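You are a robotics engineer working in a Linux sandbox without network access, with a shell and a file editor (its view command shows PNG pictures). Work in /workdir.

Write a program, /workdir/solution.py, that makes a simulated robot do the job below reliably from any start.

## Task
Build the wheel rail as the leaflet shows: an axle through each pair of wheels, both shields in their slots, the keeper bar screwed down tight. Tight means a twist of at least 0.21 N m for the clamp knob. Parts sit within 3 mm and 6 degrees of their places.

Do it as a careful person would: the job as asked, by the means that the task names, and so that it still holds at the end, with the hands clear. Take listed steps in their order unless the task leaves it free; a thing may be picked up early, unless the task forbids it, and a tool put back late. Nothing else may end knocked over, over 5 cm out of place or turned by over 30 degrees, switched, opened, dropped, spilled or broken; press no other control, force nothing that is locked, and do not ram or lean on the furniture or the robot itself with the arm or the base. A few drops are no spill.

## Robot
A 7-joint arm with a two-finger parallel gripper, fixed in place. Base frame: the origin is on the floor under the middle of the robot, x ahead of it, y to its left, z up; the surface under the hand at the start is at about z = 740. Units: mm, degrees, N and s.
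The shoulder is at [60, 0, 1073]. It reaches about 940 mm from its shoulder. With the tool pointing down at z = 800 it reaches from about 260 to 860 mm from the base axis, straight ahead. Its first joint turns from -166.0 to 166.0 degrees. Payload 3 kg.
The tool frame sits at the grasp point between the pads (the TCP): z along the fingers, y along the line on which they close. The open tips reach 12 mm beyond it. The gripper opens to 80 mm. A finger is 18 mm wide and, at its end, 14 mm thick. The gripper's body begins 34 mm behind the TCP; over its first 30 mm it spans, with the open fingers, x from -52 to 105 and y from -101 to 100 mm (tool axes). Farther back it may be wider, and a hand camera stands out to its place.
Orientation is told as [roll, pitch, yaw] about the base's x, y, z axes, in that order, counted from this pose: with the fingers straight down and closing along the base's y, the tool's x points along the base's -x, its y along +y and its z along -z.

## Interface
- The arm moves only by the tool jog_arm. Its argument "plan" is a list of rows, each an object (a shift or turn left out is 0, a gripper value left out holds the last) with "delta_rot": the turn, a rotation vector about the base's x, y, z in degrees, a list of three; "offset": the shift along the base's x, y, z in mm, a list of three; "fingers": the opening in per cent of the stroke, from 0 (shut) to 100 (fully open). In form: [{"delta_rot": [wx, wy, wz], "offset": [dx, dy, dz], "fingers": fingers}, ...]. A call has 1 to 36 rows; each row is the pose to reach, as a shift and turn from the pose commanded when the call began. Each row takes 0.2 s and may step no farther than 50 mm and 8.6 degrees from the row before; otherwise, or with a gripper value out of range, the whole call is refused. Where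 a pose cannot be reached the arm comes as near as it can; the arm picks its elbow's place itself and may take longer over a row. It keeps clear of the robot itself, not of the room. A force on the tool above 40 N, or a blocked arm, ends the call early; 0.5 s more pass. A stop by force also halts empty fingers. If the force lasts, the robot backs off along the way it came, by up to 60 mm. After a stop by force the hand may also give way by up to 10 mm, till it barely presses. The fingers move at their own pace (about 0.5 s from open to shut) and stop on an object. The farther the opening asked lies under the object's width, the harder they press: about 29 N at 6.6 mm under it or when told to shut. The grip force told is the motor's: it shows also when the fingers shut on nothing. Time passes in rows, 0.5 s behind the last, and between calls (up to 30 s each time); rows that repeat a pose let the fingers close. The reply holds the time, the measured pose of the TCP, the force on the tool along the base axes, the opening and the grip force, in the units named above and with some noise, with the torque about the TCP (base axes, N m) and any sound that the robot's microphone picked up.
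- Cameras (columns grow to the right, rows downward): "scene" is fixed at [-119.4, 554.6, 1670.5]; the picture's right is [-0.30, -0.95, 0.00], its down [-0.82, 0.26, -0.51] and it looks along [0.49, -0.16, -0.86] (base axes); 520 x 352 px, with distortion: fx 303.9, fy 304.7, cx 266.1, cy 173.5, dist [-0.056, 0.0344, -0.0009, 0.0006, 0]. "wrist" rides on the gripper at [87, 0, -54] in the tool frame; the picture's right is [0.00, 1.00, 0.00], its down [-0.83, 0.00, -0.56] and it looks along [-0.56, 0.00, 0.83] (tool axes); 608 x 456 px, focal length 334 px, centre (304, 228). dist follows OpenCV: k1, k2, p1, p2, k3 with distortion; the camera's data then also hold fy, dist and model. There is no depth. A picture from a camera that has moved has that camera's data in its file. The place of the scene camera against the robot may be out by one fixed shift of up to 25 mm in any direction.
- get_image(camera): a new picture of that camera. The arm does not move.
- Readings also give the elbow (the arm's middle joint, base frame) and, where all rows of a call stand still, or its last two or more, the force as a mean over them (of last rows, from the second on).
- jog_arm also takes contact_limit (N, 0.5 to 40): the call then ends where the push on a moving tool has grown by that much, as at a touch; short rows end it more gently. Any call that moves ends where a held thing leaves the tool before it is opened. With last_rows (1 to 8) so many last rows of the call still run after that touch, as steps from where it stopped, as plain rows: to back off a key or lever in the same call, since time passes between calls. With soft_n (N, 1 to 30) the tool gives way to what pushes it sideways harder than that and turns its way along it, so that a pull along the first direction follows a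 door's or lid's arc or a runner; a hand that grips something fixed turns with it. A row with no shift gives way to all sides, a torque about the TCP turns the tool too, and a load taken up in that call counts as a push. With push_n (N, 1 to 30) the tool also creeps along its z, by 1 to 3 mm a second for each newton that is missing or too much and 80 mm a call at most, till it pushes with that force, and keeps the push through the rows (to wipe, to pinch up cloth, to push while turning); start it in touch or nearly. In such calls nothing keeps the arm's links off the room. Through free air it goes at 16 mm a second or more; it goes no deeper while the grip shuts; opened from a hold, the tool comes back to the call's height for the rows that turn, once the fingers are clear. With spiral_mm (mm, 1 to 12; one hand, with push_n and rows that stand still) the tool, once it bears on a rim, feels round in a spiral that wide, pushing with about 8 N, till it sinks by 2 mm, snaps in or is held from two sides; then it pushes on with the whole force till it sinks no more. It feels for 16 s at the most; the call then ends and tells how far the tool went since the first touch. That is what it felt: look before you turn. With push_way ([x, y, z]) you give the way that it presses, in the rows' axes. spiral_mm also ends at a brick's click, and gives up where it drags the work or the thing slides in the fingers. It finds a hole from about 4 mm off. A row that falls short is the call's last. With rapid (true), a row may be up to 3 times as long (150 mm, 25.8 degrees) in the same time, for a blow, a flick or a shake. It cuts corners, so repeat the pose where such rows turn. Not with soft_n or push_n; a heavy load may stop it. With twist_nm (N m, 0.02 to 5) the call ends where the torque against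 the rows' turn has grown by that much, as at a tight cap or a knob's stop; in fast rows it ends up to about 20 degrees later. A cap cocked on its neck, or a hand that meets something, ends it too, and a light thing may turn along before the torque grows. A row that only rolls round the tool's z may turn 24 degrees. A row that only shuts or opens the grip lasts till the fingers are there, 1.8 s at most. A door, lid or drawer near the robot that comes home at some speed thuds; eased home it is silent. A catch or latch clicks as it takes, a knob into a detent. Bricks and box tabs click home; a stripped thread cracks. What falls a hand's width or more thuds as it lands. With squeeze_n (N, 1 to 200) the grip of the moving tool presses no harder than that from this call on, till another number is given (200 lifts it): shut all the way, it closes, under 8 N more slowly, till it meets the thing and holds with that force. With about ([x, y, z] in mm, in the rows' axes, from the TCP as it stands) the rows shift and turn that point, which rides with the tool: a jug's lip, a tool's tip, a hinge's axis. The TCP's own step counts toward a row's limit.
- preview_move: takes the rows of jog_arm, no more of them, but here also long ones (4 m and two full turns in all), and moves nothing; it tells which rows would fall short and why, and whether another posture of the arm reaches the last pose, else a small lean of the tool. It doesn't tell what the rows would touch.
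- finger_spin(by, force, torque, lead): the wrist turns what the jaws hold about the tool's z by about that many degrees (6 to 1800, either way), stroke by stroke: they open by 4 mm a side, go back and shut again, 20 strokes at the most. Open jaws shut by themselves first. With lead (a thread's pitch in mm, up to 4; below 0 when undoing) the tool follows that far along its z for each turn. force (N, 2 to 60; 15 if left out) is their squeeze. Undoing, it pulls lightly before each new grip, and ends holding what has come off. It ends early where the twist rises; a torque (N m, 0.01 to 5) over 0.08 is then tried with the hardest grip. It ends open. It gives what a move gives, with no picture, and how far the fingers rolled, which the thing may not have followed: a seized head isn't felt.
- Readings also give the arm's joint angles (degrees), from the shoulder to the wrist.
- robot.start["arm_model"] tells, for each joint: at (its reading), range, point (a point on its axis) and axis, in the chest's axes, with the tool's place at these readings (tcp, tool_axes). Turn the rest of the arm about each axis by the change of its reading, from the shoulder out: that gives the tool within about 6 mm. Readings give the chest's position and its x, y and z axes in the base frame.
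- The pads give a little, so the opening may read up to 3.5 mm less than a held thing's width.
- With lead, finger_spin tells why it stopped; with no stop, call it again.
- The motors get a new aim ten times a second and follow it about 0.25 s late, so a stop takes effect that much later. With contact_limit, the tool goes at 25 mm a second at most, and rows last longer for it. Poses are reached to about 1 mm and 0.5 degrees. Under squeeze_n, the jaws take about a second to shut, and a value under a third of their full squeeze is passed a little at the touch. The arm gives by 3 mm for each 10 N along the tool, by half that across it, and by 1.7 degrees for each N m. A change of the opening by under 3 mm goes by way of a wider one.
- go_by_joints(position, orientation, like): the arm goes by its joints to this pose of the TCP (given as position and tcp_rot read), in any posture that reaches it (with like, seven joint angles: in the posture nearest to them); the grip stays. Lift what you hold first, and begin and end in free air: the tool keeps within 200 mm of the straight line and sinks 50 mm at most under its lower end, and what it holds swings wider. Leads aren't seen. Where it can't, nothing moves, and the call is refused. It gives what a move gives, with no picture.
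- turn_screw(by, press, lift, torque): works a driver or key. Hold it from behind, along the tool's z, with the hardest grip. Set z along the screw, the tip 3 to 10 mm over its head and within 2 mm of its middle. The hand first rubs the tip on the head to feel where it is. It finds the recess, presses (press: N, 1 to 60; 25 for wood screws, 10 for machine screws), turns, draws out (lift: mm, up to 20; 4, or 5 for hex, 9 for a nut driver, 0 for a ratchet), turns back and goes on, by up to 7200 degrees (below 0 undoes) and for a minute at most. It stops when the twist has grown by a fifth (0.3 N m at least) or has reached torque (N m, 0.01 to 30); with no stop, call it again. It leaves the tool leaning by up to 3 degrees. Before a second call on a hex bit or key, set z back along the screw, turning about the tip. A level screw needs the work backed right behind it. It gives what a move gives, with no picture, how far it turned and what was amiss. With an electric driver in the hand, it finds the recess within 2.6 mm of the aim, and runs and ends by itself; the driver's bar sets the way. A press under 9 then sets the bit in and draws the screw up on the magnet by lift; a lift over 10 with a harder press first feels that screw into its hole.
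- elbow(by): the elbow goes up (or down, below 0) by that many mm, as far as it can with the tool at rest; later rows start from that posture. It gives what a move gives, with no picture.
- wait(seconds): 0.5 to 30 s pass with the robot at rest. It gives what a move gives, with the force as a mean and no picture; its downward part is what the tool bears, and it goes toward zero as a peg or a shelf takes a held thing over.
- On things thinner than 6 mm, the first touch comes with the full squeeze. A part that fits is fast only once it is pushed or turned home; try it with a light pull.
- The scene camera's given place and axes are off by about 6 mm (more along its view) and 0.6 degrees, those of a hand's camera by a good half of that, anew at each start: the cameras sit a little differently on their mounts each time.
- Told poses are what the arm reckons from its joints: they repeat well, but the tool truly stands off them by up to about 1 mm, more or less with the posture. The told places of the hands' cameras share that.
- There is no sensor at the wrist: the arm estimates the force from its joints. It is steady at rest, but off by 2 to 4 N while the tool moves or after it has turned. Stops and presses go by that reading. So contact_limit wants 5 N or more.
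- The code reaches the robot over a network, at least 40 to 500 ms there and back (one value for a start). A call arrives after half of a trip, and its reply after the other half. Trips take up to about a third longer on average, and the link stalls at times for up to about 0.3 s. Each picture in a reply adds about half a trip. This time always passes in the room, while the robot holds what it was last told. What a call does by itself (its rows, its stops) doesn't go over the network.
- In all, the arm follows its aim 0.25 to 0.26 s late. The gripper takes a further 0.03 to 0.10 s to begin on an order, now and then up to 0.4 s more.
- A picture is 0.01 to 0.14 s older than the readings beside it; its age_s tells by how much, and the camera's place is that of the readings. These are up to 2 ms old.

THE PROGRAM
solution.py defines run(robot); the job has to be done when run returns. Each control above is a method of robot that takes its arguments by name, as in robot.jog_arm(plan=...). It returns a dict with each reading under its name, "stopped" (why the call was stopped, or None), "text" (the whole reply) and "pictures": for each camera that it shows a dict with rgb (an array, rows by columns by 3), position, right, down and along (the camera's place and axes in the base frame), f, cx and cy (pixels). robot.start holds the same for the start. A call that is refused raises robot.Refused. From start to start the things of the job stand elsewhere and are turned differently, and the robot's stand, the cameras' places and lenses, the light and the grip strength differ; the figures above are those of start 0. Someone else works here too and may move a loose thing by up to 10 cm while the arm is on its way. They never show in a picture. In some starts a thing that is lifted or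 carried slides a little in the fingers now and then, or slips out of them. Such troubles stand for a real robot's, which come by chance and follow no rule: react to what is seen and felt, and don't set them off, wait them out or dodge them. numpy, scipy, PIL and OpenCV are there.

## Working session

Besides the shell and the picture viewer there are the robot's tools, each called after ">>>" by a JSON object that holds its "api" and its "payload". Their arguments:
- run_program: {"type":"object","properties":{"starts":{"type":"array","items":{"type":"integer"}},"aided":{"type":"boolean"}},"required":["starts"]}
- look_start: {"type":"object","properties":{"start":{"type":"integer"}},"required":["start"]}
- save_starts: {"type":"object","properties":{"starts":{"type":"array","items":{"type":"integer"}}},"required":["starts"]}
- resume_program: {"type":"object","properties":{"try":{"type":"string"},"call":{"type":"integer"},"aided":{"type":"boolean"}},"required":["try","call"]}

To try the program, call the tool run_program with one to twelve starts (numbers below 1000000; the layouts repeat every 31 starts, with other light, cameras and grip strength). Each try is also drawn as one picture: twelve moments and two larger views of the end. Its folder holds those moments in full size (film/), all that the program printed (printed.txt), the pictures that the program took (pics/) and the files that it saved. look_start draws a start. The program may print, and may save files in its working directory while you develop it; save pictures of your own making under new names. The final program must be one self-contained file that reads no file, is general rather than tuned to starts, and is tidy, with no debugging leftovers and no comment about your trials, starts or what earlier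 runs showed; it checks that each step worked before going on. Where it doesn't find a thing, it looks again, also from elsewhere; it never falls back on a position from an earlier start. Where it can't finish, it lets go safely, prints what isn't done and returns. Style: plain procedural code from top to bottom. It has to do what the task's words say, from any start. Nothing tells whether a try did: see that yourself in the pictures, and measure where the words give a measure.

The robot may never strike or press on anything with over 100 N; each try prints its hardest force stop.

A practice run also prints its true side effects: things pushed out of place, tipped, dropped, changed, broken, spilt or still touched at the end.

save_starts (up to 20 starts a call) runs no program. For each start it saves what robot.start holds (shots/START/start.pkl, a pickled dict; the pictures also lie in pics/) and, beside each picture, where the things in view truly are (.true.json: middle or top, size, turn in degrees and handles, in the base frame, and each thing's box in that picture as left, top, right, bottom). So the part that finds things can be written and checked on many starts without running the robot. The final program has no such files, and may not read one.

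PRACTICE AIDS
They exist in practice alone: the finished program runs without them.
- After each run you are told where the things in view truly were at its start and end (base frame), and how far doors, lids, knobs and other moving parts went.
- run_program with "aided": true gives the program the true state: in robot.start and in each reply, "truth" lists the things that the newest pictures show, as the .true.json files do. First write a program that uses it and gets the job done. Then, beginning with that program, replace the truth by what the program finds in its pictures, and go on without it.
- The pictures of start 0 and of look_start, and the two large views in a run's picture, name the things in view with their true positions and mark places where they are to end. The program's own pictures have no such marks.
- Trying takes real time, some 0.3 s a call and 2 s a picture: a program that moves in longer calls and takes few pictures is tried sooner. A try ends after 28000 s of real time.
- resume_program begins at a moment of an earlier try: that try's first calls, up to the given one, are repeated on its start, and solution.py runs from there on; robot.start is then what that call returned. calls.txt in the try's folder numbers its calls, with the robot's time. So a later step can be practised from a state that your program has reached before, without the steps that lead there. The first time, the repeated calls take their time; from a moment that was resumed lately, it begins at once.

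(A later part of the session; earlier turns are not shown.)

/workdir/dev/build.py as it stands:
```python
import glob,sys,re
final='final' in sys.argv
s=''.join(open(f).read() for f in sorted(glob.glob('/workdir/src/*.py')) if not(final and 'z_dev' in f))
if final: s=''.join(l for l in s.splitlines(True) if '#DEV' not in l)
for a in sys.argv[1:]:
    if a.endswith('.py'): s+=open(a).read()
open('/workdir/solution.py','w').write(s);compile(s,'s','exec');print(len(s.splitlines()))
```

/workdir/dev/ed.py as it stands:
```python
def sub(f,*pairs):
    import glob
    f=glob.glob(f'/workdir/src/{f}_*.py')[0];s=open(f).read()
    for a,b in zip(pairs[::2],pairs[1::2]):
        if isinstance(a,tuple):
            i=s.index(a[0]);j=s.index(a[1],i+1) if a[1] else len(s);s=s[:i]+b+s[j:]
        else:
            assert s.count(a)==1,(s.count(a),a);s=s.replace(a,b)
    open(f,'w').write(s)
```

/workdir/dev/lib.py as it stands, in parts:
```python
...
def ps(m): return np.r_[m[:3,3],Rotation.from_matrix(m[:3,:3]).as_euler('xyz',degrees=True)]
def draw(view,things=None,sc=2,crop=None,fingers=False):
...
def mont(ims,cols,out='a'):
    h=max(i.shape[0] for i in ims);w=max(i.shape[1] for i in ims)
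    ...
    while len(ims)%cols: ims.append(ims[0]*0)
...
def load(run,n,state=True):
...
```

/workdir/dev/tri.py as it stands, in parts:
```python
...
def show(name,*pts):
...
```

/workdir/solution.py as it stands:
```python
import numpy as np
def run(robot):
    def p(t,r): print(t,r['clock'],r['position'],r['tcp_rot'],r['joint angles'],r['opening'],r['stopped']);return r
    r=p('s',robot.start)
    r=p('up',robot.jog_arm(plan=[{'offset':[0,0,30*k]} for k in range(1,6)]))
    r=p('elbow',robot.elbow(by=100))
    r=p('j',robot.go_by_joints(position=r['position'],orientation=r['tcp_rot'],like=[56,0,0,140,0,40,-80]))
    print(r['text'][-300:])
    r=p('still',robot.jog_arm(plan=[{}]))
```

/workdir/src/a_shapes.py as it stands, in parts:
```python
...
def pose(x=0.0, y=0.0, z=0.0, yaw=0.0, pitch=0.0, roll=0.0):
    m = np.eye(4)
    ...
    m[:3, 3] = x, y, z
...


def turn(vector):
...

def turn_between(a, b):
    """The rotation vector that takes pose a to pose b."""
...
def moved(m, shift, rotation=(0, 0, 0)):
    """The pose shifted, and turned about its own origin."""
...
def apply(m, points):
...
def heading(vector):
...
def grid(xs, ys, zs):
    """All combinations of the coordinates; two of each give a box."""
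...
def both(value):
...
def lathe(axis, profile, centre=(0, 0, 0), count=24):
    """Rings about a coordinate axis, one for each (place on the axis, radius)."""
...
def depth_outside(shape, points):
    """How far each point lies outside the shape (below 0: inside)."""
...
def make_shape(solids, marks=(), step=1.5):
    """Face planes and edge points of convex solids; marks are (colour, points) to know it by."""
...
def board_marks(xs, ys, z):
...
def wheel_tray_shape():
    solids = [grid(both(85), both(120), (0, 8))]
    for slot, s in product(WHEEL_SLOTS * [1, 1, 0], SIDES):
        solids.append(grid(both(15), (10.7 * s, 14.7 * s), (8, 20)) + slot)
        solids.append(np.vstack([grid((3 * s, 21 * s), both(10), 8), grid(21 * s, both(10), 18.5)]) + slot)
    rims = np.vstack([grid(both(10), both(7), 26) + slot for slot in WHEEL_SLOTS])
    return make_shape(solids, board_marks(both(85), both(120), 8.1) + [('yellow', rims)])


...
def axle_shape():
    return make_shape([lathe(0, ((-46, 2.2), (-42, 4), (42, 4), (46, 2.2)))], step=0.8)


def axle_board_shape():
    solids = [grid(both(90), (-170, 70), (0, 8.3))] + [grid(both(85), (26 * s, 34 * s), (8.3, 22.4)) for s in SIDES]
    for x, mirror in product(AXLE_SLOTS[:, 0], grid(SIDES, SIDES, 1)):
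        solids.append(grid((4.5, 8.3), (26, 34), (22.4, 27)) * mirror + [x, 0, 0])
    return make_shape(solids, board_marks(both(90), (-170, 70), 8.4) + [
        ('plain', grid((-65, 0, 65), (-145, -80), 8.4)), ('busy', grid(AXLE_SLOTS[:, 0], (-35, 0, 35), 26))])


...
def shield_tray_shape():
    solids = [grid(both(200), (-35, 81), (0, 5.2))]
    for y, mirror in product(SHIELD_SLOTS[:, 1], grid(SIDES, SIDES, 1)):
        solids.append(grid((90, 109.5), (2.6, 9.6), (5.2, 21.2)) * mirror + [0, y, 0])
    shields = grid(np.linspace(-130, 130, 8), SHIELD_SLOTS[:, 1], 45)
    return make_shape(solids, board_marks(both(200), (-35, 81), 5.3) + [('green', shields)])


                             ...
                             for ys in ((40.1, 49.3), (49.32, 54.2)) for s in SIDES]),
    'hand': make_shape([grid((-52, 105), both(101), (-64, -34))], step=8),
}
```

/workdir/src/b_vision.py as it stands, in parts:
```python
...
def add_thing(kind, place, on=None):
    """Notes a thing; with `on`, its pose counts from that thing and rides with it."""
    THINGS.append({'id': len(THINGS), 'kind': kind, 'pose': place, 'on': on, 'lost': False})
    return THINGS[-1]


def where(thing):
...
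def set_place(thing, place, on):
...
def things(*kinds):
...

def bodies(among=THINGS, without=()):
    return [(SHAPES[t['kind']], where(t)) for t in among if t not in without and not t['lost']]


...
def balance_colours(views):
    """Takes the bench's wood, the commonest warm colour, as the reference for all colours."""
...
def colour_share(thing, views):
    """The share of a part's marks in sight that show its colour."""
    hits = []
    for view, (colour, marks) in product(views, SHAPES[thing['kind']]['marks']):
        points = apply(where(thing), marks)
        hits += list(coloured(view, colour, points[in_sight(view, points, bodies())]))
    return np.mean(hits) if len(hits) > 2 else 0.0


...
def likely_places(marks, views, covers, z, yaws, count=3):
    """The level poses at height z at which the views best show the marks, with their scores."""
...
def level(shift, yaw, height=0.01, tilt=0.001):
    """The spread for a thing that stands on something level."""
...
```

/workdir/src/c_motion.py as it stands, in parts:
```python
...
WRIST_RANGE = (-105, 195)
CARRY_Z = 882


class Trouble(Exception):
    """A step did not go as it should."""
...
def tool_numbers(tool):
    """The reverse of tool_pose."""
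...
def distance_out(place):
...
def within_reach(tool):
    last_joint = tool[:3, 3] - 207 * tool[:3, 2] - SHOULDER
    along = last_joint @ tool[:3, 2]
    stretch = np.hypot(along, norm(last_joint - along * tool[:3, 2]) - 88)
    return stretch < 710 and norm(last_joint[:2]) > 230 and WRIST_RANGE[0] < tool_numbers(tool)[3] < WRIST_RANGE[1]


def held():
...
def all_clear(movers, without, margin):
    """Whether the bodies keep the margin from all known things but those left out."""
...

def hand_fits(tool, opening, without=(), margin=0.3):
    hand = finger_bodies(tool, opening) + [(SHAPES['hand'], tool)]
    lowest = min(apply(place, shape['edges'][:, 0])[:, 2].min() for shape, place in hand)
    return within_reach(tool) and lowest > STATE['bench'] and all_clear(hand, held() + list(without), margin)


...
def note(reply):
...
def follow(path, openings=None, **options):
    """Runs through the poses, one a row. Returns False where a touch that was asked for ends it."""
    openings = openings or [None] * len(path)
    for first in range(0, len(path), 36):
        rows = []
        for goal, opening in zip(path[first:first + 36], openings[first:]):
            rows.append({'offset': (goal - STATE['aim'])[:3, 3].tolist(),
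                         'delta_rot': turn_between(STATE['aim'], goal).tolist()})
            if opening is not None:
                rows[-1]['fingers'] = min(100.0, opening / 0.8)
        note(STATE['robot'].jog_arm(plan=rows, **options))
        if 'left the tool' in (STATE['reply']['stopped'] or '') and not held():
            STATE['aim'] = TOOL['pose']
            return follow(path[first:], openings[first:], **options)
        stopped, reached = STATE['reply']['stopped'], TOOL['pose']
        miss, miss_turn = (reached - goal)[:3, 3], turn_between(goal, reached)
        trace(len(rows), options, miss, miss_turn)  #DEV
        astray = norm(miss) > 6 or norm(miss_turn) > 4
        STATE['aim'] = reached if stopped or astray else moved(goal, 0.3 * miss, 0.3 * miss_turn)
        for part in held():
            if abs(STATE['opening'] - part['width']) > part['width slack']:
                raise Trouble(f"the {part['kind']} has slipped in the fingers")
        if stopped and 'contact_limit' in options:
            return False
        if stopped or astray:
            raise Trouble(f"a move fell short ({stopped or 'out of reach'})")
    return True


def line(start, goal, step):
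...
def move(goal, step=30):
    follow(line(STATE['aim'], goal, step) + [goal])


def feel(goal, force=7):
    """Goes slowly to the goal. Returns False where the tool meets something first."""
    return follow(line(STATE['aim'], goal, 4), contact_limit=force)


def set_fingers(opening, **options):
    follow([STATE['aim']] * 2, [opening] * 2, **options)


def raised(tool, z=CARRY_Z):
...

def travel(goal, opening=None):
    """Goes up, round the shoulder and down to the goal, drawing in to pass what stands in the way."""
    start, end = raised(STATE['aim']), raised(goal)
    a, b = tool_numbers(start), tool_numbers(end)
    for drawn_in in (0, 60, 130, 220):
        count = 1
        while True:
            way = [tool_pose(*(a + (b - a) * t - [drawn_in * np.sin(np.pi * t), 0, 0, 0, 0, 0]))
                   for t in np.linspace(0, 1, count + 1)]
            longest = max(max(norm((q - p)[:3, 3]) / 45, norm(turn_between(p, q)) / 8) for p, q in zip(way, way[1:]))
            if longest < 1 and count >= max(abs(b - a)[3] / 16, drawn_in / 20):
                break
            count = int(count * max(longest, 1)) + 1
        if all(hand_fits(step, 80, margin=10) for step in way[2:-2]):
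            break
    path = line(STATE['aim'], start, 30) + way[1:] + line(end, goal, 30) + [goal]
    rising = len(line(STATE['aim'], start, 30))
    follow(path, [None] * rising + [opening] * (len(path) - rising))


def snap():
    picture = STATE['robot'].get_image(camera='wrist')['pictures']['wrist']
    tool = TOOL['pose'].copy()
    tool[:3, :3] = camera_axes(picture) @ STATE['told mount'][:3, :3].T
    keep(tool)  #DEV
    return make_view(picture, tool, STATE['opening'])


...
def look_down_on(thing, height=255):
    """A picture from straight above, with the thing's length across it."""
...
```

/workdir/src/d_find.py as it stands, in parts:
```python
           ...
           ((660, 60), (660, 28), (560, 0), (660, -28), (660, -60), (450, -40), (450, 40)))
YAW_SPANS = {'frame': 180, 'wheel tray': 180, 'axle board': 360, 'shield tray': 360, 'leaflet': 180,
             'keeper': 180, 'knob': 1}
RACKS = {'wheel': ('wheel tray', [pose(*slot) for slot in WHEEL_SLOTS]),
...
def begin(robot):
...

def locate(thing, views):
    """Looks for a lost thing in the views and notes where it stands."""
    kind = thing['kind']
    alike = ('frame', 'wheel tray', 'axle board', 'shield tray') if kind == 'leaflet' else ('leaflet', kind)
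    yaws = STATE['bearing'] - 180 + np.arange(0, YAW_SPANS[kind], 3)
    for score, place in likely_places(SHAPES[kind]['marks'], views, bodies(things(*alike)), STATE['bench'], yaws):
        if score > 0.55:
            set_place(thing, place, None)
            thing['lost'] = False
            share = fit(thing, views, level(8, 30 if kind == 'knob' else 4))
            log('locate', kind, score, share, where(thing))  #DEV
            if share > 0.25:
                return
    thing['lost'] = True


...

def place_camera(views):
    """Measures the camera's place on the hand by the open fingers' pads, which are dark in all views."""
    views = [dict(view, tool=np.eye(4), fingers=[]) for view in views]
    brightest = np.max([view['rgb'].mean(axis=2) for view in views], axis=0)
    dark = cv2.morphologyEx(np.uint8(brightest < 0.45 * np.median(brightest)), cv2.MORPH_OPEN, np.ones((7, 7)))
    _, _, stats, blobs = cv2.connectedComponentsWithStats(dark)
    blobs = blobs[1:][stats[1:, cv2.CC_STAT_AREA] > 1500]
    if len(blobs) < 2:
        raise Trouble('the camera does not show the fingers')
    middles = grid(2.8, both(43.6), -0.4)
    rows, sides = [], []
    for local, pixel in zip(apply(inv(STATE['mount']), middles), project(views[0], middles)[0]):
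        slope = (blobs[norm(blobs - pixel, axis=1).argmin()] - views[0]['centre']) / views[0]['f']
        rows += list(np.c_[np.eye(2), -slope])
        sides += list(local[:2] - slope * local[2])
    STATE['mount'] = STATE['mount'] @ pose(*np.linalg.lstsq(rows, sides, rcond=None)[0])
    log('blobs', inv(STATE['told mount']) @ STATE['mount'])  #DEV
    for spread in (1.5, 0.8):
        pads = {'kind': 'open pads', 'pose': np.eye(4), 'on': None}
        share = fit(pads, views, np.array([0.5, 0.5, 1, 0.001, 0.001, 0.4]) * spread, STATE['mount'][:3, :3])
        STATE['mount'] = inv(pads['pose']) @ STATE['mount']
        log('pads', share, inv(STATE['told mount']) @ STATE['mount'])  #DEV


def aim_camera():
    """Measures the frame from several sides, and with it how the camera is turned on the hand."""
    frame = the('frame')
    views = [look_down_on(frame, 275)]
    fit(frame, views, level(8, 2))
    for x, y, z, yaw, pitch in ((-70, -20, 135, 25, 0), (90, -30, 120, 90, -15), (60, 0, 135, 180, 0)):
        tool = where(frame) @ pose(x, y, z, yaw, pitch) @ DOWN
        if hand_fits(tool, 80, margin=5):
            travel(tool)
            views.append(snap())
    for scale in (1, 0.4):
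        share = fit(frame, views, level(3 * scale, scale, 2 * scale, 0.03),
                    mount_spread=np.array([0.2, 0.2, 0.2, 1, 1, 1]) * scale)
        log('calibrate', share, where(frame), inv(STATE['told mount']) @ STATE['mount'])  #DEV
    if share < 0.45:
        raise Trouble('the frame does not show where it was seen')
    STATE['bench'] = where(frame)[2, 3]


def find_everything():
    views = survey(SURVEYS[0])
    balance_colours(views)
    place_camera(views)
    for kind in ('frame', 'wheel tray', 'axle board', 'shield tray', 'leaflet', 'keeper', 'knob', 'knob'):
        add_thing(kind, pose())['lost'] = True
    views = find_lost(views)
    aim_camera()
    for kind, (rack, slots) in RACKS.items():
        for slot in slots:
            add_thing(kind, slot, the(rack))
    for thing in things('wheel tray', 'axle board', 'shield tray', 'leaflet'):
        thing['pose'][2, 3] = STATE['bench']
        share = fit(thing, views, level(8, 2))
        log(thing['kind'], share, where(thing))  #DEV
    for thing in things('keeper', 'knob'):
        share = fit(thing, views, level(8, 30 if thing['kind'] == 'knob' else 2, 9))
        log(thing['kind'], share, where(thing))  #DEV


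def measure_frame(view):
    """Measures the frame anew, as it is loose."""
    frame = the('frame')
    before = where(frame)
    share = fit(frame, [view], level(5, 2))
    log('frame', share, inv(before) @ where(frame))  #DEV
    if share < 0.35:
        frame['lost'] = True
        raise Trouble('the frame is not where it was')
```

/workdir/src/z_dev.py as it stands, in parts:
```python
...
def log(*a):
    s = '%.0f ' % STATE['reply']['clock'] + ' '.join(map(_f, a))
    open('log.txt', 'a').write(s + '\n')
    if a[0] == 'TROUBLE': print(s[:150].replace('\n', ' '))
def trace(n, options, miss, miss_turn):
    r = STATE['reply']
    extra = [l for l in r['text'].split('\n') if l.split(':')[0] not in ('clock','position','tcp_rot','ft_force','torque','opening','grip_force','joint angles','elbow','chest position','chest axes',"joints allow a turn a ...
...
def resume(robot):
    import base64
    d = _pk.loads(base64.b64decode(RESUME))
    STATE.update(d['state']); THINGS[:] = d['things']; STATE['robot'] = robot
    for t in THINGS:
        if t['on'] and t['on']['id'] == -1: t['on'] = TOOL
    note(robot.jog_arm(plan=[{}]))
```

```bash
cd /workdir && cp -r src /tmp/src_016 && cat > src/e_work.py <<'E'

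# ---------------------------------------------------------------- taking and setting down

LEANS = (0, 10, -10, 18, -18, 25, -25, 32, -32)
ROCKS = (0, 2, -2, 4, -4, 8, -8, 13, -13, 19, -19)
KNOB_GRIP_Z = 22
# For each part: the width between the fingers, the tool's pose on it, and whether it can be built in
# with that grip. A part that can only be had with another grip is first set down within easy reach.
GRIPS = {
    'wheel': [(20, pose(z=21), True)] + [(55.5, pose(yaw=90, pitch=lean) @ pose(z=3), False) for lean in LEANS],
    'axle': [(7.3, pose(), True)],
    'shield': [(3.5, pose(z=20), True)],
    'keeper': [(16, pose(z=35), True)],
    'knob': [(25, pose(z=KNOB_GRIP_Z - 5, pitch=lean) @ pose(z=5), True) for lean in LEANS],
}
# How the hand may swing with a grip: about a round part's axis, or so that the part rocks into line.
SWINGS = {
    'wheel': [pose(pitch=lean) for lean in (0, 8, -8, 15, -15)],
    'axle': [pose(roll=lean) for lean in LEANS],
    'shield': [pose(roll=rock) for rock in ROCKS[:5]],
    'keeper': [pose(z=25, roll=rock) @ pose(z=-25) for rock in ROCKS],
    'knob': [pose(z=17 + abs(rock) / 9, yaw=yaw, roll=rock) @ pose(z=-17)
             for rock in (0, 7, -7, 13, -13, 19, -19) for yaw in (0, 15, -15)],
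}


def ways_round(place, step=180):
    return [place @ pose(yaw=yaw) for yaw in range(0, 360, step)]


def plan_grip(part):
    """The first grip that the arm reaches and the hand has room for."""
    kind = part['kind']
    choices = list(product(GRIPS[kind], SWINGS[kind]))
    choices.sort(key=lambda choice: (not choice[0][2], round(norm(turn_between(np.eye(4), choice[1])))))
    for (width, on_part, final), swing in choices:
        places = [place @ swing for place in ways_round(where(part), 60 if kind == 'knob' else 180)]
        places.sort(key=lambda place: abs(tool_numbers(place @ on_part @ DOWN)[3] - 50))
        for place, room in product(places, (14, 7)):
            tool = raised(place @ on_part @ DOWN, floor_under(place) + 12.5)
            above = tool @ pose(z=-42 if width > 50 else -22)
            if all(hand_fits(step, width + room, [part]) for step in [tool, above] + line(above, raised(above), 40)):
                return {'tool': tool, 'above': above, 'place': place, 'width': width, 'opening': width + room,
                        'final': final}
    raise Trouble(f'the hand cannot get at the {kind}')


def take(part):
    """Measures the part and grips it. Returns whether the grip will do to build it in."""
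    kind, views = part['kind'], []
    spread = {'knob': (5, 5, 8, 1, 1, 30), 'keeper': (4, 4, 6, 2, 2, 1.5)}.get(kind, level(4, 2, 0.3))
    if kind in ('shield', 'keeper', 'knob') or not part['on']:
        views.append(look_down_on(part))
        measure(part, views, level(8, spread[5], 6 * (kind == 'keeper') + 0.01))
    grip = plan_grip(part)
    travel(raised(grip['above']), 80 if kind == 'axle' else grip['opening'])
    views.append(snap())
    if part['on'] and len(views) == 1:
        measure(part['on'], views, level(5, 2))
    measure(part, views, spread)
    grip = plan_grip(part)
    if norm(turn_between(STATE['aim'], grip['above'])) > 7:
        travel(raised(grip['above']))
    path = line(STATE['aim'], grip['above'], 30) + [grip['above']]
    follow(path, [grip['opening']] * len(path))
    if not feel(grip['tool'], 9) and height_over(grip['tool']) > 2:
        raise Trouble(f'the fingers met something on the way to the {kind}')
    off = apply(inv(TOOL['pose']), grip['tool'][:3, 3])
    set_fingers(0)
    log('gripped', kind, STATE['opening'], off, tool_numbers(grip['tool']))  #DEV
    if abs(STATE['opening'] - grip['width']) > 2:
        set_fingers(grip['opening'])
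        raise Trouble(f'the fingers did not get the {kind}')
    part.update({'rest': (part['on'], part['pose']), 'width': STATE['opening'],
                 'on': TOOL, 'pose': pose(off[0], 0, off[2]) @ inv(grip['tool']) @ grip['place']})
    move(moved(STATE['aim'], UP * 20), 10)
    return grip['final']


def holding(part, place):
    """The tool's pose with which the held part is at that place."""
    return place @ inv(part['pose'])


def best_way_round(part, place, roll):
    """Of the two equal poses at a place, the one that suits the wrist best; None if the hand fits at neither."""
    places = [p for p in ways_round(place) if hand_fits(moved(holding(part, p), UP * 4), part['width'] + 5)]
    return min(places, key=lambda p: abs(tool_numbers(holding(part, p))[3] - roll), default=None)


def measure_held(part, view):
    """Measures how the part sits in the fingers, where it may have slid."""
    spread = {'wheel': (6, 0.5, 4, 0.3, 0.001, 0.3), 'axle': (3, 0.5, 1, 0.001, 2, 0.3),
              'keeper': (0.01, 0.5, 3, 0.1, 3, 0.2), 'knob': (3, 0.5, 3, 0.3, 0.3, 0.5)}[part['kind']]
    gripped, fits = part['pose'], []
    for slide in (0, 3, 6, 9):
        part['pose'] = moved(gripped, (0, 0, slide))
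        fits.append((fit(part, [view], spread, TOOL['pose'][:3, :3]) - 0.05 * (slide > 0), part['pose']))
    share, part['pose'] = max(fits, key=lambda result: result[0])
    log('held', part['kind'], share, (part['pose'] - gripped)[:3, 3], turn_between(gripped, part['pose']), np.array([f[0] for f in fits]))  #DEV
    if share < 0.3:
        part['pose'] = gripped
        raise Trouble(f"the {part['kind']} sits askew in the fingers")


def bring_over(part, support, seat, roll=90):
    """Carries the part over a seat, measures it and the support, and returns the tool's goal."""
    place = best_way_round(part, where(support) @ seat, roll)
    if place is None:
        raise Trouble(f"the hand has no room to put the {part['kind']} in")
    seat = inv(where(support)) @ place
    travel(raised(holding(part, place)))
    view = snap()
    if part['kind'] != 'shield':
        measure_held(part, view)
    measure(support, [view], level(5, 2))
    return holding(part, where(support) @ seat)


def height_over(goal):
    return (TOOL['pose'] - goal)[2, 3]


def feel_for_rim(goal, rim):
    """Rests the held shield beside its slots, which levels it in the fingers, and returns the
    height over the goal at which it does rest there."""
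    beside = goal @ pose(y=5 * np.sign((goal - where(the('frame')))[:3, 3] @ goal[:3, 1]))
    move(moved(beside, UP * (rim + 14)))
    if feel(moved(beside, UP * (rim - 12)), step=2):
        raise Trouble('the shield does not meet the posts')
    log('rim', height_over(goal) - rim)  #DEV
    rim = height_over(goal)
    move(moved(beside, UP * (rim + 3)))
    return rim


def lower_into(goal, rim, depth, stir=0.0):
    """Lowers the held part to the tool's goal, through an opening whose rim it meets so far above that.
    Where it stops short, it circles under a light push, ever wider. Returns whether it got in so deep."""
    move(moved(goal, UP * (rim + 3)))
    log('entry', inv(goal) @ TOOL['pose'])  #DEV
    for radius in (stir, 1.2, 2, 3):
        if radius:
            top = min(height_over(goal), rim + 0.5)
            follow([moved(goal, radius * min(1, 0.4 + t) * turn(UP * 1440 * t)[:, 0] + UP * (top - 0.5 - 3.5 * t))
                    for t in np.linspace(0, 1, 25)], contact_limit=14)
        feel(moved(goal, -UP))
        log('lowered', radius, height_over(goal))  #DEV
        if height_over(goal) < max(rim - depth, 1.5):
            return True
    return False


def let_go(part, on, room=5):
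    set_place(part, where(part), on)
    follow([raised(STATE['aim'], TOOL['pose'][2, 3])] * 3, [None, None, part['width'] + room])


def set_down(part):
    """Puts the held part into the nearest free slot of its rack or, if it has none, back where it stood."""
    kind = part['kind']
    if kind not in RACKS:
        on, rest = part['rest']
        goal = holding(part, where(on) @ rest if on else rest)
        travel(moved(goal, UP * 20))
        feel(moved(goal, -UP * 8))
        let_go(part, on, 10)
        return
    rack, slots = the(RACKS[kind][0]), RACKS[kind][1]
    others = [where(other) for other in things(kind) if other is not part and known(other)]
    roll = tool_numbers(TOOL['pose'])[3]
    for slot in sorted(slots, key=lambda slot: distance_out(where(rack) @ slot)):
        place = where(rack) @ slot
        if all(norm((other - place)[:3, 3]) > 30 for other in others) and best_way_round(part, place, roll) is not None:
            goal = bring_over(part, rack, slot, roll)
            rim = feel_for_rim(goal, 16) if kind == 'shield' else {'wheel': 9, 'axle': 5}[kind]
            if lower_into(goal, rim, {'wheel': 6, 'axle': 3, 'shield': 12}[kind], 1.8 * (kind == 'shield')):
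                let_go(part, rack, 10)
                part['pose'] = slot
                return
    raise Trouble(f'there is no place to set the {kind} down')


# ---------------------------------------------------------------- wheels, shields and keeper

def leave_in_frame(part, room=5):
    part['placed'] = True
    let_go(part, the('frame'), room)


def put_wheel(wheel, seat):
    if not lower_into(bring_over(wheel, the('frame'), seat @ pose(z=1.5)), 33, 24):
        raise Trouble('the wheel does not go into its cradle')
    leave_in_frame(wheel)


def put_shield(shield, seat):
    """The ribs stop the fingers, so the shield slides the last bit by itself."""
    goal = bring_over(shield, the('frame'), seat @ pose(z=8.5))
    if not lower_into(goal, feel_for_rim(goal, 19.9), 17, stir=1.8):
        raise Trouble('the shield does not go into its slots')
    leave_in_frame(shield)


def put_keeper(keeper, seat):
    """The wheels stop the fingers, so the keeper slides the last bit by itself."""
    if not lower_into(bring_over(keeper, the('frame'), seat @ pose(z=8)), 7.3, 4, stir=1.5):
        raise Trouble('the keeper does not go over the studs')
    leave_in_frame(keeper, 3.5)


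def check_seated(part, seat):
    """Looks whether the part sits in its seat; if not, it is to be taken again."""
    kind = part['kind']
    if kind == 'wheel' and norm((STATE['aim'] - where(part))[:2, 3]) < 10:
        move(raised(STATE['aim']))
        view = snap()
    else:
        view = look_down_on(the('frame'), 275)
    part['pose'] = seat
    measure(the('frame'), [view], level(5, 2))
    part['placed'] = False
    measure(part, [view], level(4, 2, 4) if kind == 'wheel' else (2, 2, 4, 0.5, 1, 0.5))
    ends = grid(both(SHAPES[kind]['high'][0]), 0, 0)
    if abs(apply(part['pose'], ends) - apply(seat, ends)).max() > (4 if kind == 'wheel' else 3):
        raise Trouble(f'the {kind} is not in its seat')
    part.update({'placed': True, 'pose': seat})


# ---------------------------------------------------------------- axles

NUDGES = ((0, 0), (0, -1), (1.2, 0), (-1.2, 0), (0, 1), (2.4, -0.5), (-2.4, -0.5), (0, -2), (0, 2))
RIB_STOP = 50


def plan_axle(axle, seat):
    """Where the axle starts, in the frame's axes: from either side, its tail lifted if need be."""
    frame = where(the('frame'))
    for lift, home in product((0, 3, 5), ways_round(seat)):
        start = home @ pose(x=34, pitch=-lift) @ pose(x=46)
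        place = best_way_round(axle, frame @ start, 0)
        if place is not None and all_clear([(SHAPES['axle'], place)], things('frame', 'wheel', 'axle'), 1):
            return inv(frame) @ place, lift
    raise Trouble('there is no room beside the frame to push the axle in')


def axle_home(axle, seat):
    """The axle's seat, with its x towards the side that the axle comes from."""
    return max(ways_round(where(the('frame')) @ seat), key=lambda home: (inv(home) @ where(axle))[0, 3])


def slide_axle(axle, home, lift=0):
    """Slides the held axle in till the fingers are at the rib, shifting it a little where it catches.
    Returns whether it went in."""
    start = STATE['aim']
    flat = moved(start, 0, home[:3, 1] * lift)
    on_axle = apply(flat, axle['pose'][:3, 3] * [0, 1, 1])
    end = moved(flat, apply(home, (RIB_STOP, 0, 0)) - on_axle)
    for aside, up in NUDGES:
        nudge = home[:3, 1] * aside + UP * up
        if lift:
            feel(moved(start, nudge - home[:3, 0] * 12), 12)
        feel(moved(end, nudge), 12)
        short = (TOOL['pose'] - end)[:3, 3] @ home[:3, 0]
        log('axle in', aside, up, short)  #DEV
        if short < 3:
            return True
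        move(start if lift else moved(end, home[:3, 0] * (short + 5)), 5)
    return False


def put_axle(axle, seat):
    start, lift = plan_axle(axle, seat)
    goal = bring_over(axle, the('frame'), start, 0)
    move(moved(goal, UP * 13))
    feel(goal)
    if not slide_axle(axle, axle_home(axle, seat), lift):
        move(goal, 5)
        raise Trouble('the axle does not go into the first wheel')
    leave_in_frame(axle, 8)


def push_axle_home(axle, seat):
    """Takes the axle by its tail to lead it through the second wheel, then pushes on its end."""
    home = axle_home(axle, seat)
    facing = min(ways_round(home), key=lambda way: abs(tool_numbers(way @ DOWN)[3] - tool_numbers(STATE['aim'])[3]))

    def at(distance, up=0):
        return moved(facing @ DOWN, home[:3, 0] * distance + UP * up)

    def out(place):
        return (inv(home) @ place)[0, 3]

    tail = out(where(axle)) + 46
    approach(at(max(tail - 14, RIB_STOP)), 15)
    if tail > 70:
        set_fingers(0)
        if abs(STATE['opening'] - axle['width']) < 2:
            axle['on'], axle['pose'] = TOOL, inv(at(tail - 14)) @ home @ pose(x=tail - 46)
            if not slide_axle(axle, home):
                axle['placed'] = False
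                move(at(113), 5)
                raise Trouble('the axle does not go into the second wheel')
        let_go(axle, the('frame'), 8)
    move(at(out(where(axle)) + 60))
    set_fingers(0)
    feel(at(54.8, 2), 15)
    short = out(TOOL['pose']) - 54.8
    log('axle home', short)  #DEV
    set_place(axle, home @ pose(x=short), the('frame'))
    move(at(59 + short, 2))
    if short > 1.5:
        raise Trouble('the axle does not go home')


# ---------------------------------------------------------------- knobs

THREAD_PITCH = 1.0
THREAD_LENGTH = 6.1


def put_knob(knob, seat):
    if not lower_into(bring_over(knob, the('frame'), seat @ pose(z=THREAD_LENGTH, yaw=30), 120), 5.2, 2.7):
        raise Trouble('the knob does not go onto its stud')
    place = STATE['aim'] @ knob['pose']
    follow([holding(knob, place @ pose(yaw=-angle)) for angle in np.linspace(7.5, 60, 8)])
    knob['strokes'] = 1
    leave_in_frame(knob, 12)


def tighten_knob(knob, seat):
    """Turns the knob home in sixths of a turn, as wider strokes would meet the keeper's leg.
    It is tight when it stands against the full grip, so that its lobes force the jaws apart."""
    tools = [place @ DOWN for place in ways_round(where(the('frame')) @ seat @ pose(z=KNOB_GRIP_Z, yaw=30))]
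    start = min(tools, key=lambda tool: abs(tool_numbers(tool)[3] - 120))

    def at(*angles):
        gap = max(0, THREAD_LENGTH - THREAD_PITCH * knob['strokes'] / 6)
        return [moved(start, UP * gap, -UP * angle) for angle in angles]

    new_grip, openings = (60, 60, 40, 20, 0, 0, 0), [None] + [37] * 5 + [0]
    approach(at(60)[0], 37)
    while knob['strokes'] + 3 <= 6 * (THREAD_LENGTH - 0.8) / THREAD_PITCH:
        knob['strokes'] += 3
        follow(3 * at(*new_grip, 20, 40, 60), 3 * (openings + [0] * 3))
        log('spun', knob['strokes'], STATE['opening'])  #DEV
        if abs(STATE['opening'] - knob['width']) > 1.2:
            break
    tight = False
    while not tight and knob['strokes'] < 70 and STATE['opening'] > 20:
        knob['strokes'] += 1
        follow(at(*new_grip), openings)
        for angle in (20, 40, 60):
            before = STATE['opening']
            follow(at(angle - 13, angle - 6, angle))
            log('turned', knob['strokes'], angle, STATE['opening'], STATE['reply']['torque'][2])  #DEV
            tight = STATE['opening'] > max(before + 0.4, knob['width'] + 1.2)
            if tight:
                break
    let_go(knob, the('frame'), 12)
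    log('released', STATE['reply']['torque'][2])  #DEV
    knob['pose'] = seat
    view = look_down_on(knob, 200)
    measure(the('frame'), [view], level(5, 2))
    knob['placed'] = tight
    measure(knob, [view], level(1.5, 30, 7))
    knob['placed'] = tight or (knob['pose'] - seat)[2, 3] < THREAD_LENGTH - 1
    if not tight:
        knob['strokes'] = 40
        raise Trouble('the knob does not get tight')


# ---------------------------------------------------------------- the job

STEPS = ([('wheel', pose(x, y, 43.3), put_wheel, check_seated) for x in STATIONS for y in (19.8, -19.8)]
         + [('axle', pose(x, 0, 44.4, yaw=-90), put_axle, push_axle_home) for x in STATIONS]
         + [('shield', pose(0, y, 35), put_shield, check_seated) for y in (50.55, -50.55)]
         + [('keeper', pose(z=28.7), put_keeper, check_seated)]
         + [('knob', pose(x, 0, 33.2), put_knob, tighten_knob) for x in both(STUD_X)])


def do_step(robot, kind, seat, put, finish):
    """Builds one part in, going on after any trouble from the state that it left. Returns whether it is in."""
    part = min((thing for thing in things(kind) if not thing['placed']),
               key=lambda thing: (not known(thing), distance_out(where(thing))))
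    for attempt in range(8):
        try:
            if held() and attempt % 3 == 2:
                set_down(part)
            find([the('frame'), part])
            if not part['placed']:
                if not held() and not take(part):
                    set_down(part)
                    continue
                put(part, seat)
            finish(part, seat)
            return True
        except (Trouble, robot.Refused) as trouble:
            print(f'Trouble: {trouble}.')
            log('TROUBLE', trouble, TOOL['pose'], STATE['opening']); snap()  #DEV
    return False


def clear_hand(robot):
    """Sets down what the hand may hold, and lifts it clear of the work."""
    for part in held():
        try:
            set_down(part)
        except (Trouble, robot.Refused):
            set_place(part, where(part), None)
            feel(moved(STATE['aim'], UP * (STATE['bench'] - STATE['aim'][2, 3])))
            set_fingers(part['width'] + 10)
    move(raised(STATE['aim'], 960))


def run(robot):
    done = 0
    try:
        if 'RESUME' in globals(): done = resume(robot)  #DEV
        begin(robot)
        find_everything()
        while done < len(STEPS) and do_step(robot, *STEPS[done]):
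            done += 1
            log('==== DONE', done, STEPS[done - 1][0])  #DEV
        clear_hand(robot)
    except (Trouble, robot.Refused) as trouble:
        print(f'Trouble: {trouble}.')
    missing = [step[0] for step in STEPS[done:]]
    print('Not built in: ' + ', '.join(missing) if missing else 'The wheel rail is built.')
E
cat > /tmp/e.py <<'E'
exec(open('dev/ed.py').read())
sub('a',"""    rims = np.vstack([grid(both(10), both(7), 26) + slot for slot in WHEEL_SLOTS])
    return make_shape(solids, board_marks(both(85), both(120), 8.1) + [('yellow', rims)])""","""    return make_shape(solids, board_marks(both(85), both(120), 8.1))""",
"(46, 2.2)))], step=0.8)","(46, 2.2)))],\n                      [('busy', grid((-40, -20, 0, 20, 40), 0, 4.1))], step=0.8)",
"""[
        ('plain', grid((-65, 0, 65), (-145, -80), 8.4)), ('busy', grid(AXLE_SLOTS[:, 0], (-35, 0, 35), 26))])""","""[
        ('plain', grid((-65, 0, 65), (-145, -80), 8.4))])""",
"""    shields = grid(np.linspace(-130, 130, 8), SHIELD_SLOTS[:, 1], 45)
    return make_shape(solids, board_marks(both(200), (-35, 81), 5.3) + [('green', shields)])""","""    return make_shape(solids, board_marks(both(200), (-35, 81), 5.3))""",
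"make_shape([grid((-52, 105), both(101), (-64, -34))], step=8)","make_shape([grid((-52, 105), both(101), (-100, -34)), lathe(2, ((-290, 60), (-100, 60)), count=8)],\n                       step=8)")
sub('b',"'pose': np.eye(4), 'on': None}","'pose': np.eye(4), 'on': None, 'lost': False}",
"'on': on, 'lost': False})","'on': on, 'lost': on is None,\n                   'placed': False})",
"""def bodies(among=THINGS, without=()):
    return [(SHAPES[t['kind']], where(t)) for t in among if t not in without and not t['lost']]""",
"""def known(thing):
    return not thing['lost'] and (thing['on'] is None or known(thing['on']))


def bodies(among=THINGS, without=()):
    return [(SHAPES[t['kind']], where(t)) for t in among if t not in without and known(t)]""",
"The share of a part's marks","The share of a thing's marks")
sub('c',"stretch < 710 and norm(last_joint[:2]) > 230 and","218 < stretch < 710 and norm(last_joint[:2]) > 230 and",
"""def hand_fits(""",'''def floor_under(place):
    """The height of the bench, or of the board on it, under the place."""
    spot = np.array([[*place[:2, 3], STATE['bench'] + 1]])
    return STATE['bench'] + max([0] + [top for kind, top in BOARD_TOPS.items() if known(the(kind))
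                                       and depth_outside(SHAPES[kind], apply(inv(where(the(kind))), spot)) < 0])


def hand_fits(''',
"CARRY_Z = 882\n","CARRY_Z = 882\nBOARD_TOPS = {'frame': 12, 'wheel tray': 8, 'axle board': 8.3, 'shield tray': 5.2}\n",
"""            if abs(STATE['opening'] - part['width']) > part['width slack']:
                raise Trouble(f"the {part['kind']} has slipped in the fingers")
""","""            if STATE['opening'] < part['width'] / 3:
                part['on'], part['pose'] = part['rest']
                raise Trouble(f"the {part['kind']} has slipped out of the fingers")
""",
"def feel(goal, force=7):","def feel(goal, force=7, step=4):","line(STATE['aim'], goal, 4)","line(STATE['aim'], goal, step)",
"def set_fingers(opening, **options):\n    follow([STATE['aim']] * 2, [opening] * 2, **options)","def set_fingers(opening):\n    follow([STATE['aim']] * 2, [opening] * 2)",
"def travel(goal",'''def straighten_arm():
    """Brings the elbow back over the arm where it has wandered aside."""
    if abs(STATE['reply']['joint angles'][2]) > 40:
        move(raised(STATE['aim'], 950))
        reply, (_, bearing, _, roll, _, _) = STATE['reply'], tool_numbers(TOOL['pose'])
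        note(STATE['robot'].go_by_joints(position=reply['position'], orientation=reply['tcp_rot'],
                                         like=[bearing, 0, 0, 130, 0, 40, -roll]))
        STATE['aim'] = TOOL['pose']
        log('straightened', reply['joint angles'], STATE['reply']['joint angles'])  #DEV


def travel(goal''',
"""    start, end = raised(STATE['aim']), raised(goal)
""","""    if not held() and STATE['reply']['grip_force'] > 5 and STATE['opening'] > 2:
        set_fingers(STATE['opening'] + 6)
    straighten_arm()
    start, end = raised(STATE['aim']), raised(goal)
""",
"def snap():",'''def approach(goal, opening):
    """Goes straight to a goal close by, else from above."""
    if norm((goal - STATE['aim'])[:3, 3]) < 45 and STATE['reply']['grip_force'] < 5:
        move(goal)
    else:
        travel(moved(goal, UP * 22), opening)
        if not feel(goal, 9):
            raise Trouble('the fingers met something on the way down')


def snap():''')
sub('d',"""             'keeper': 180, 'knob': 1}""","""             'keeper': 180, 'knob': 1, 'wheel': 180, 'axle': 180, 'shield': 180}""",
('def locate','def place_camera'),'''def marks_of(thing):
    """The thing's own marks, and some on top of each part that it bears."""
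    marks = list(SHAPES[thing['kind']]['marks'])
    for part in THINGS:
        if part['on'] is thing and not part['lost']:
            for colour, points in SHAPES[part['kind']]['marks']:
                top = points[points[:, 2] > points[:, 2].max() - 2]
                marks.append((colour, apply(part['pose'], top[::len(top) // 10 + 1]) - 3 * UP))
    return [(colour, np.c_[points[:, :2], 4 * np.round(points[:, 2] / 4)]) for colour, points in marks]


def locate(thing, views):
    """Looks for a lost thing in the views, where it was last seen and wherever its colours show."""
    kind = thing['kind']
    alike = tuple(BOARD_TOPS) if kind == 'leaflet' else ('leaflet', kind)
    yaws = STATE['bearing'] - 180 + np.arange(0, YAW_SPANS[kind], 3)
    height = -SHAPES[kind]['low'][2]
    guesses, fits = [(thing['on'], thing['pose'])], []
    for score, place in likely_places(marks_of(thing), views, bodies(things(*alike)), STATE['bench'] + height, yaws):
        if score > 0.5:
            if kind in GRIPS:
                place[2, 3] = floor_under(place) + height
            guesses.append((None, place))
    thing['lost'] = False
    for thing['on'], thing['pose'] in guesses:
        share = fit(thing, views, level(8, 30 if kind == 'knob' else 4))
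        if share > 0.25 and colour_share(thing, views) > 0.4:
            fits.append((share + 0.1 * bool(thing['on']), thing['on'], thing['pose']))
        log('locate', kind, share, colour_share(thing, views), where(thing))  #DEV
    thing['lost'] = not fits
    _, thing['on'], thing['pose'] = max(fits, key=lambda result: result[0], default=(0, *guesses[0]))


def find(needed, views=()):
    """Finds lost things, looking from more and more places till the needed ones are known."""
    views = list(views)
    for stops in SURVEYS[bool(views):] + ((),):
        for thing in THINGS:
            if thing['lost'] and views:
                locate(thing, views)
        missing = [thing['kind'] for thing in needed if not known(thing)]
        if not missing:
            return views
        for thing in THINGS:
            thing['lost'] |= thing['on'] is None and not views
        views += survey(stops)
    raise Trouble(f'the {missing[0]} is nowhere to be seen')


''',
"""    if share < 0.45:
        raise""","""    if share < 0.35:
        raise""",
('def find_everything',None),'''def find_everything():
    for kind in ('frame', 'wheel tray', 'axle board', 'shield tray', 'leaflet', 'keeper', 'knob', 'knob'):
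        add_thing(kind, pose())
    for kind, (rack, slots) in RACKS.items():
        for slot in slots:
            add_thing(kind, slot, the(rack))
    views = survey(SURVEYS[0])
    balance_colours(views)
    place_camera(views)
    views = find(things(*BOARD_TOPS), views)
    aim_camera()
    for thing in THINGS:
        if known(thing) and not thing['on'] and thing['kind'] != 'frame':
            thing['pose'][2, 3] += STATE['bench'] - BENCH_Z
            loose = thing['kind'] in GRIPS
            share = fit(thing, views, level(8, 30 if thing['kind'] == 'knob' else 2, 7 if loose else 0.01))
            log(thing['kind'], share, where(thing))  #DEV


def measure(thing, views, spread):
    """Measures the thing anew; where it doesn't show, it counts as lost."""
    before = where(thing)
    share = fit(thing, views, spread, before[:3, :3])
    log('measure', thing['kind'], share, colour_share(thing, views), inv(before) @ where(thing))  #DEV
    if share < 0.35 or colour_share(thing, views) < 0.3:
        set_place(thing, before, thing['on'])
        thing['lost'] = True
        raise Trouble(f"the {thing['kind']} is not where it should be")
''')
sub('z',"    if a[0] == 'TROUBLE': print(s[:150].replace('\\n', ' '))\n","",
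"""    note(robot.jog_arm(plan=[{}]))
""","""    note(robot.jog_arm(plan=[{}]))
    for t in THINGS: t.setdefault('placed', t.get('done', False))
    globals().update(begin=lambda r: 0, find_everything=lambda: 0)
    return globals().get('DONE', sum(t['placed'] for t in THINGS))
""")
E
python /tmp/e.py; python dev/build.py; cat > dev/t_find.py <<'E'
exec(open('dev/lib.py').read())
import re
_log=log
def log(*a): L.append(a)
def survey(s): raise Trouble('more')
for run in sys.argv[1:]:
    run=os.path.basename(run)
    load(run,len(glob.glob(f'runs/{run}/v*.pkl'))and 10);ref=[where(t) for t in THINGS[:8]]
    vs=[load(run,n) for n in range(1,6)];THINGS.clear();L=[]
    for kind in ('frame', 'wheel tray', 'axle board', 'shield tray', 'leaflet', 'keeper', 'knob', 'knob'): add_thing(kind, pose())
    for kind, (rack, slots) in RACKS.items():
        for slot in slots: add_thing(kind, slot, the(rack))
    balance_colours(vs);place_camera(vs);t0=time.time()
    try: find(things(*BOARD_TOPS),vs)
    except Trouble as e: print(e)
    out=[]
    for k in ('frame', 'wheel tray', 'axle board', 'shield tray', 'leaflet', 'keeper', 'knob'):
        out.append(' '.join('%d/%d'%(a[2]*100,a[3]*100) for a in L if a[:2]==('locate',k) and a[2]))
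    print(run[9:],'%.0fs'%(time.time()-t0),[int(min(norm((where(t)-r)[:3,3]) for r in ref)) for t in THINGS[:8]],' | '.join(out))
E
python dev/t_find.py runs/016_* runs/014_start{0,9,19}
```

```text
1349
1 5s [3, 2, 3, 1, 4, 1, 3, 2] 20/37 74/100 47/80 50/84 | 32/27 76/96 53/74 52/61 | 16/30 71/100 25/70 36/78 | 17/42 68/84 46/70 42/69 | 13/48 54/96 44/89 46/89 | 11/0 80/100 59/90 64/91 | 50/100 65/100 50/100
13 5s [2, 2, 2, 2, 19, 2, 2, 3] 19/27 65/99 41/83 22/63 | 24/30 73/98 51/77 52/71 | 14/38 72/96 30/70 36/76 | 12/34 72/77 40/63 40/59 | 18/42 45/100 47/89 39/88 | 23/0 69/100 56/93 57/92 | 56/100 58/100 56/100
15 4s [1, 1, 1, 0, 6, 1, 1, 2] 18/26 77/100 48/79 48/78 | 23/23 80/97 63/79 60/72 | 14/33 74/100 27/80 45/71 | 24/37 74/77 40/63 46/61 | 15/32 67/100 57/89 63/88 | 13/0 78/100 62/94 62/92 | 75/100 68/100 68/100
20 4s [3, 3, 3, 3, 3, 3, 3, 0] 15/32 70/100 45/85 44/83 | 26/33 62/92 41/74 49/72 | 30/30 59/96 27/71 31/74 | 30/36 65/77 37/61 38/61 | 18/42 60/98 54/97 45/86 | 12/0 75/100 63/93 57/88 | 56/100 45/100 45/100
27 4s [1, 1, 1, 1, 1, 1, 2, 1] 19/28 85/100 28/90 23/76 | 33/31 87/96 67/78 63/69 | 14/23 85/100 32/76 31/79 | 25/32 71/100 55/93 42/84 | 15/41 55/98 43/88 44/91 | 17/29 94/100 63/80 66/86 | 68/100 77/100 69/100
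28 4s [1, 2, 2, 2, 1, 2, 1, 1] 27/43 63/100 42/83 41/77 | 27/50 75/96 53/76 55/71 | 18/42 76/100 35/81 31/80 | 28/41 78/78 47/83 43/91 | 17/50 52/99 42/91 38/91 | 23/0 81/100 52/86 59/94 | 75/100 66/100 66/100
3 4s [1, 1, 1, 1, 1, 0, 1, 0] 23/42 77/100 53/84 54/83 | 23/38 74/97 27/66 56/73 | 13/50 81/100 29/74 40/81 | 18/41 90/80 60/67 55/64 | 8/55 65/98 53/88 52/88 | 11/0 79/100 47/86 48/88 | 75/100 71/100 73/100
4 4s [0, 0, 0, 0, 3, 0, 0, 1] 17/33 65/100 25/61 37/83 | 30/33 77/97 55/73 55/73 | 18/30 79/100 28/77 37/78 | 18/35 84/81 52/69 41/66 | 17/33 51/96 43/86 48/89 | 10/0 77/100 59/91 59/93 | 67/100 60/100 60/100
5 4s [0, 0, 0, 0, 0, 1, 0, 0] 28/27 77/100 31/75 45/83 | 29/35 88/95 63/76 63/58 | 22/38 92/100 48/80 51/74 | 25/27 78/80 50/67 47/63 | 22/39 60/96 54/91 52/87 | 25/0 83/100 66/94 67/92 | 80/100 70/100 70/100
6 4s [2, 2, 2, 2, 2, 3, 2, 2] 18/40 65/100 42/83 42/81 | 28/26 77/98 55/76 54/66 | 14/23 71/96 27/69 42/83 | 22/37 68/75 52/75 35/58 | 17/46 53/100 36/85 39/88 | 20/0 67/100 54/91 49/89 | 56/100 63/90 56/100
7 4s [1, 1, 1, 1, 0, 1, 0, 1] 22/33 76/100 34/77 55/84 | 34/30 86/98 68/78 61/73 | 42/20 83/99 26/74 36/73 | 34/37 78/83 54/71 55/74 | 23/46 58/96 51/90 49/85 | 20/0 82/100 66/93 59/87 | 33/0 76/100 74/100 33/0 74/100
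8 4s [1, 1, 2, 1, 1, 1, 1, 1] 25/30 79/100 51/86 30/79 | 34/27 90/98 66/70 68/77 | 15/38 87/100 40/79 41/81 | 17/32 86/82 50/70 52/68 | 21/30 65/97 51/90 50/87 | 17/0 90/100 72/92 65/88 | 79/100 76/100 76/100
0 4s [0, 1, 1, 1, 18, 1, 1, 2] 17/36 72/100 25/89 19/77 | 30/33 74/98 55/74 50/68 | 12/30 86/100 39/80 34/79 | 11/36 75/100 57/100 52/90 | 16/44 50/100 52/90 44/90 | 12/0 73/100 55/90 53/90 | 68/100 58/100 58/100
9 4s [1, 2, 2, 2, 3, 2, 2, 1] 23/32 79/95 33/69 54/81 | 27/33 90/100 66/77 62/72 | 20/22 72/97 40/78 47/77 | 25/36 73/78 38/62 42/64 | 16/50 67/96 40/94 61/91 | 24/0 78/100 59/89 57/91 | 55/100 77/100 55/100
19 4s [0, 0, 0, 0, 0, 1, 0, 1] 18/30 76/100 49/83 37/80 | 31/33 84/97 59/71 65/71 | 19/38 91/97 44/76 43/76 | 18/31 76/82 42/69 41/66 | 18/33 57/98 47/88 47/90 | 12/0 70/100 55/91 56/92 | 77/100 76/100 76/100
```

```bash
cd /workdir && cat > /tmp/e.py <<'E'
exec(open('dev/ed.py').read())
sub('b',"'placed': False})","'placed': False, 'least share': 0.3})")
sub('d',"        add_thing(kind, pose())","        add_thing(kind, OUT_OF_SIGHT)",
"YAW_SPANS =","OUT_OF_SIGHT = pose(z=5000)\nYAW_SPANS =",
"""        if share > 0.25 and colour_share(thing, views) > 0.4:
            fits.append((share + 0.1 * bool(thing['on']), thing['on'], thing['pose']))
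        log('locate', kind, share, colour_share(thing, views), where(thing))  #DEV
    thing['lost'] = not fits
""","""        colour = colour_share(thing, views)
        if share > 0.3 and colour > 0.5:
            fits.append((share + colour + 0.3 * bool(thing['on']), thing['on'], thing['pose']))
        log('locate', kind, share, colour, where(thing))  #DEV
    thing.update({'lost': not fits, 'least share': 0.3})
""",
"""    if share < 0.35 or colour_share(thing, views) < 0.3:
        set_place(thing, before, thing['on'])
        thing['lost'] = True
        raise Trouble(f"the {thing['kind']} is not where it should be")
""","""    if share < thing['least share'] or colour_share(thing, views) < 0.3:
        set_place(thing, before, thing['on'])
        thing['lost'] = True
        raise Trouble(f"the {thing['kind']} is not where it should be")
    thing['least share'] = np.clip(0.7 * share, 0.3, 0.55) if thing['kind'] in BOARD_TOPS else 0.3
""")
sub('e',"""    approach(at(60)[0], 37)
""","""    approach(at(60)[0], 37)
    if 'FAST' in globals(): return  #DEV
""")
sub('z',"t.get('done', False))","t.get('done', False)); t.setdefault('least share', 0.3)")
E
python /tmp/e.py; cat > /tmp/t.py <<'E'
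exec(open('dev/lib.py').read())
for run in sorted(glob.glob('runs/016*'))+glob.glob('runs/014*'):
    run=os.path.basename(run);load(run,10);out=[];t0=time.time()
    for t in things('wheel','axle','shield','keeper','knob'):
        try:
            g=plan_grip(t);n=tool_numbers(g['tool'])
            if abs(n[4:]).max()>1 and t['kind']!='wheel' or not g['final']: out.append('%s%s r%d %d,%d,%d'%(t['kind'][:3],'' if g['final'] else '*',n[0],*n[3:]))
        except Trouble as e: out.append('FAIL '+t['kind'])
    print(run[4:],'%.1fs'%(time.time()-t0),out)
E
python /tmp/t.py
```

```text
start1 0.1s []
start13 0.1s ['axl r814 39,-13,-11', 'FAIL axle']
start15 0.2s ['FAIL wheel', 'axl r793 33,-8,-5']
start20 0.3s ['FAIL wheel', 'FAIL wheel', 'FAIL wheel']
start27 0.2s ['kee r292 71,1,3', 'FAIL wheel']
start28 0.1s []
start3 0.1s ['shi r298 75,0,1']
start4 0.2s ['FAIL wheel']
start5 0.1s ['kno r844 171,-3,-24']
start6 0.2s ['kno r819 104,3,-12']
start7 0.1s []
start8 0.1s []
start9 0.7s ['FAIL knob']
start13 0.1s ['axl r814 39,-13,-11', 'FAIL axle']
start19 0.3s ['FAIL wheel', 'FAIL wheel', 'FAIL wheel']
start0 0.1s ['kno r796 129,-7,-6']
```

```bash
cd /workdir && cat > /tmp/t.py <<'E'
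exec(open('dev/lib.py').read())
load('014_start9',10)
for t in things('knob'): print(ps(where(t)),distance_out(where(t)),heading(where(t)[:3,3]-SHOULDER))
load('014_start13',10)
for t in things('axle'):
    try: print(distance_out(where(t)),tool_numbers(plan_grip(t)['tool']))
    except Trouble as e: print(distance_out(where(t)),e)
    t['lost']=True
def st(tool):
    last_joint = tool[:3, 3] - 207 * tool[:3, 2] - SHOULDER
    along = last_joint @ tool[:3, 2]
    return np.hypot(along, norm(last_joint - along * tool[:3, 2]) - 88)
for roll in (-32,-25,-18,18,25,28,32):
  for p in (0,10,-10):
    T=where(t)@pose(roll=roll)@pose(pitch=p)@DOWN
    if st(T)<730: print(roll,p,st(T),tool_numbers(T))
v=load('014_start9',2);mont([draw(v,[],1.5)],1)
E
python /tmp/t.py
```

```text
[ 643.73 -304.81  747.41   -0.     -0.    144.55] 658.5235399977032 -27.572153721934978
[ 803.76 -484.33  738.02   -0.      0.    169.09] 887.5514753231873 -33.0718978855063
761.916580670671 [761.92  19.48 765.51  34.38  -0.    -0.  ]
787.6014523914353 [787.6   16.83 765.51  37.02  -0.    -0.  ]
814.8541094682589 [814.85  14.36 765.51  39.5  -13.89 -11.45]
843.5226088407591 the hand cannot get at the axle
-32 0 708.2888611304877 [843.52  12.06 765.51  41.8  -23.85 -21.33]
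-32 -10 690.2442856614472 [843.52  12.06 765.51  44.68 -16.58 -28.96]
-25 0 716.6938130900396 [843.52  12.06 765.51  41.8  -18.64 -16.66]
-25 -10 697.3411902850848 [843.52  12.06 765.51  44.02 -11.56 -24.18]
-18 0 727.0674288048367 [843.52  12.06 765.51  41.8  -13.42 -12.  ]
-18 -10 706.4469562375151 [843.52  12.06 765.51  43.39  -6.5  -19.45]
```

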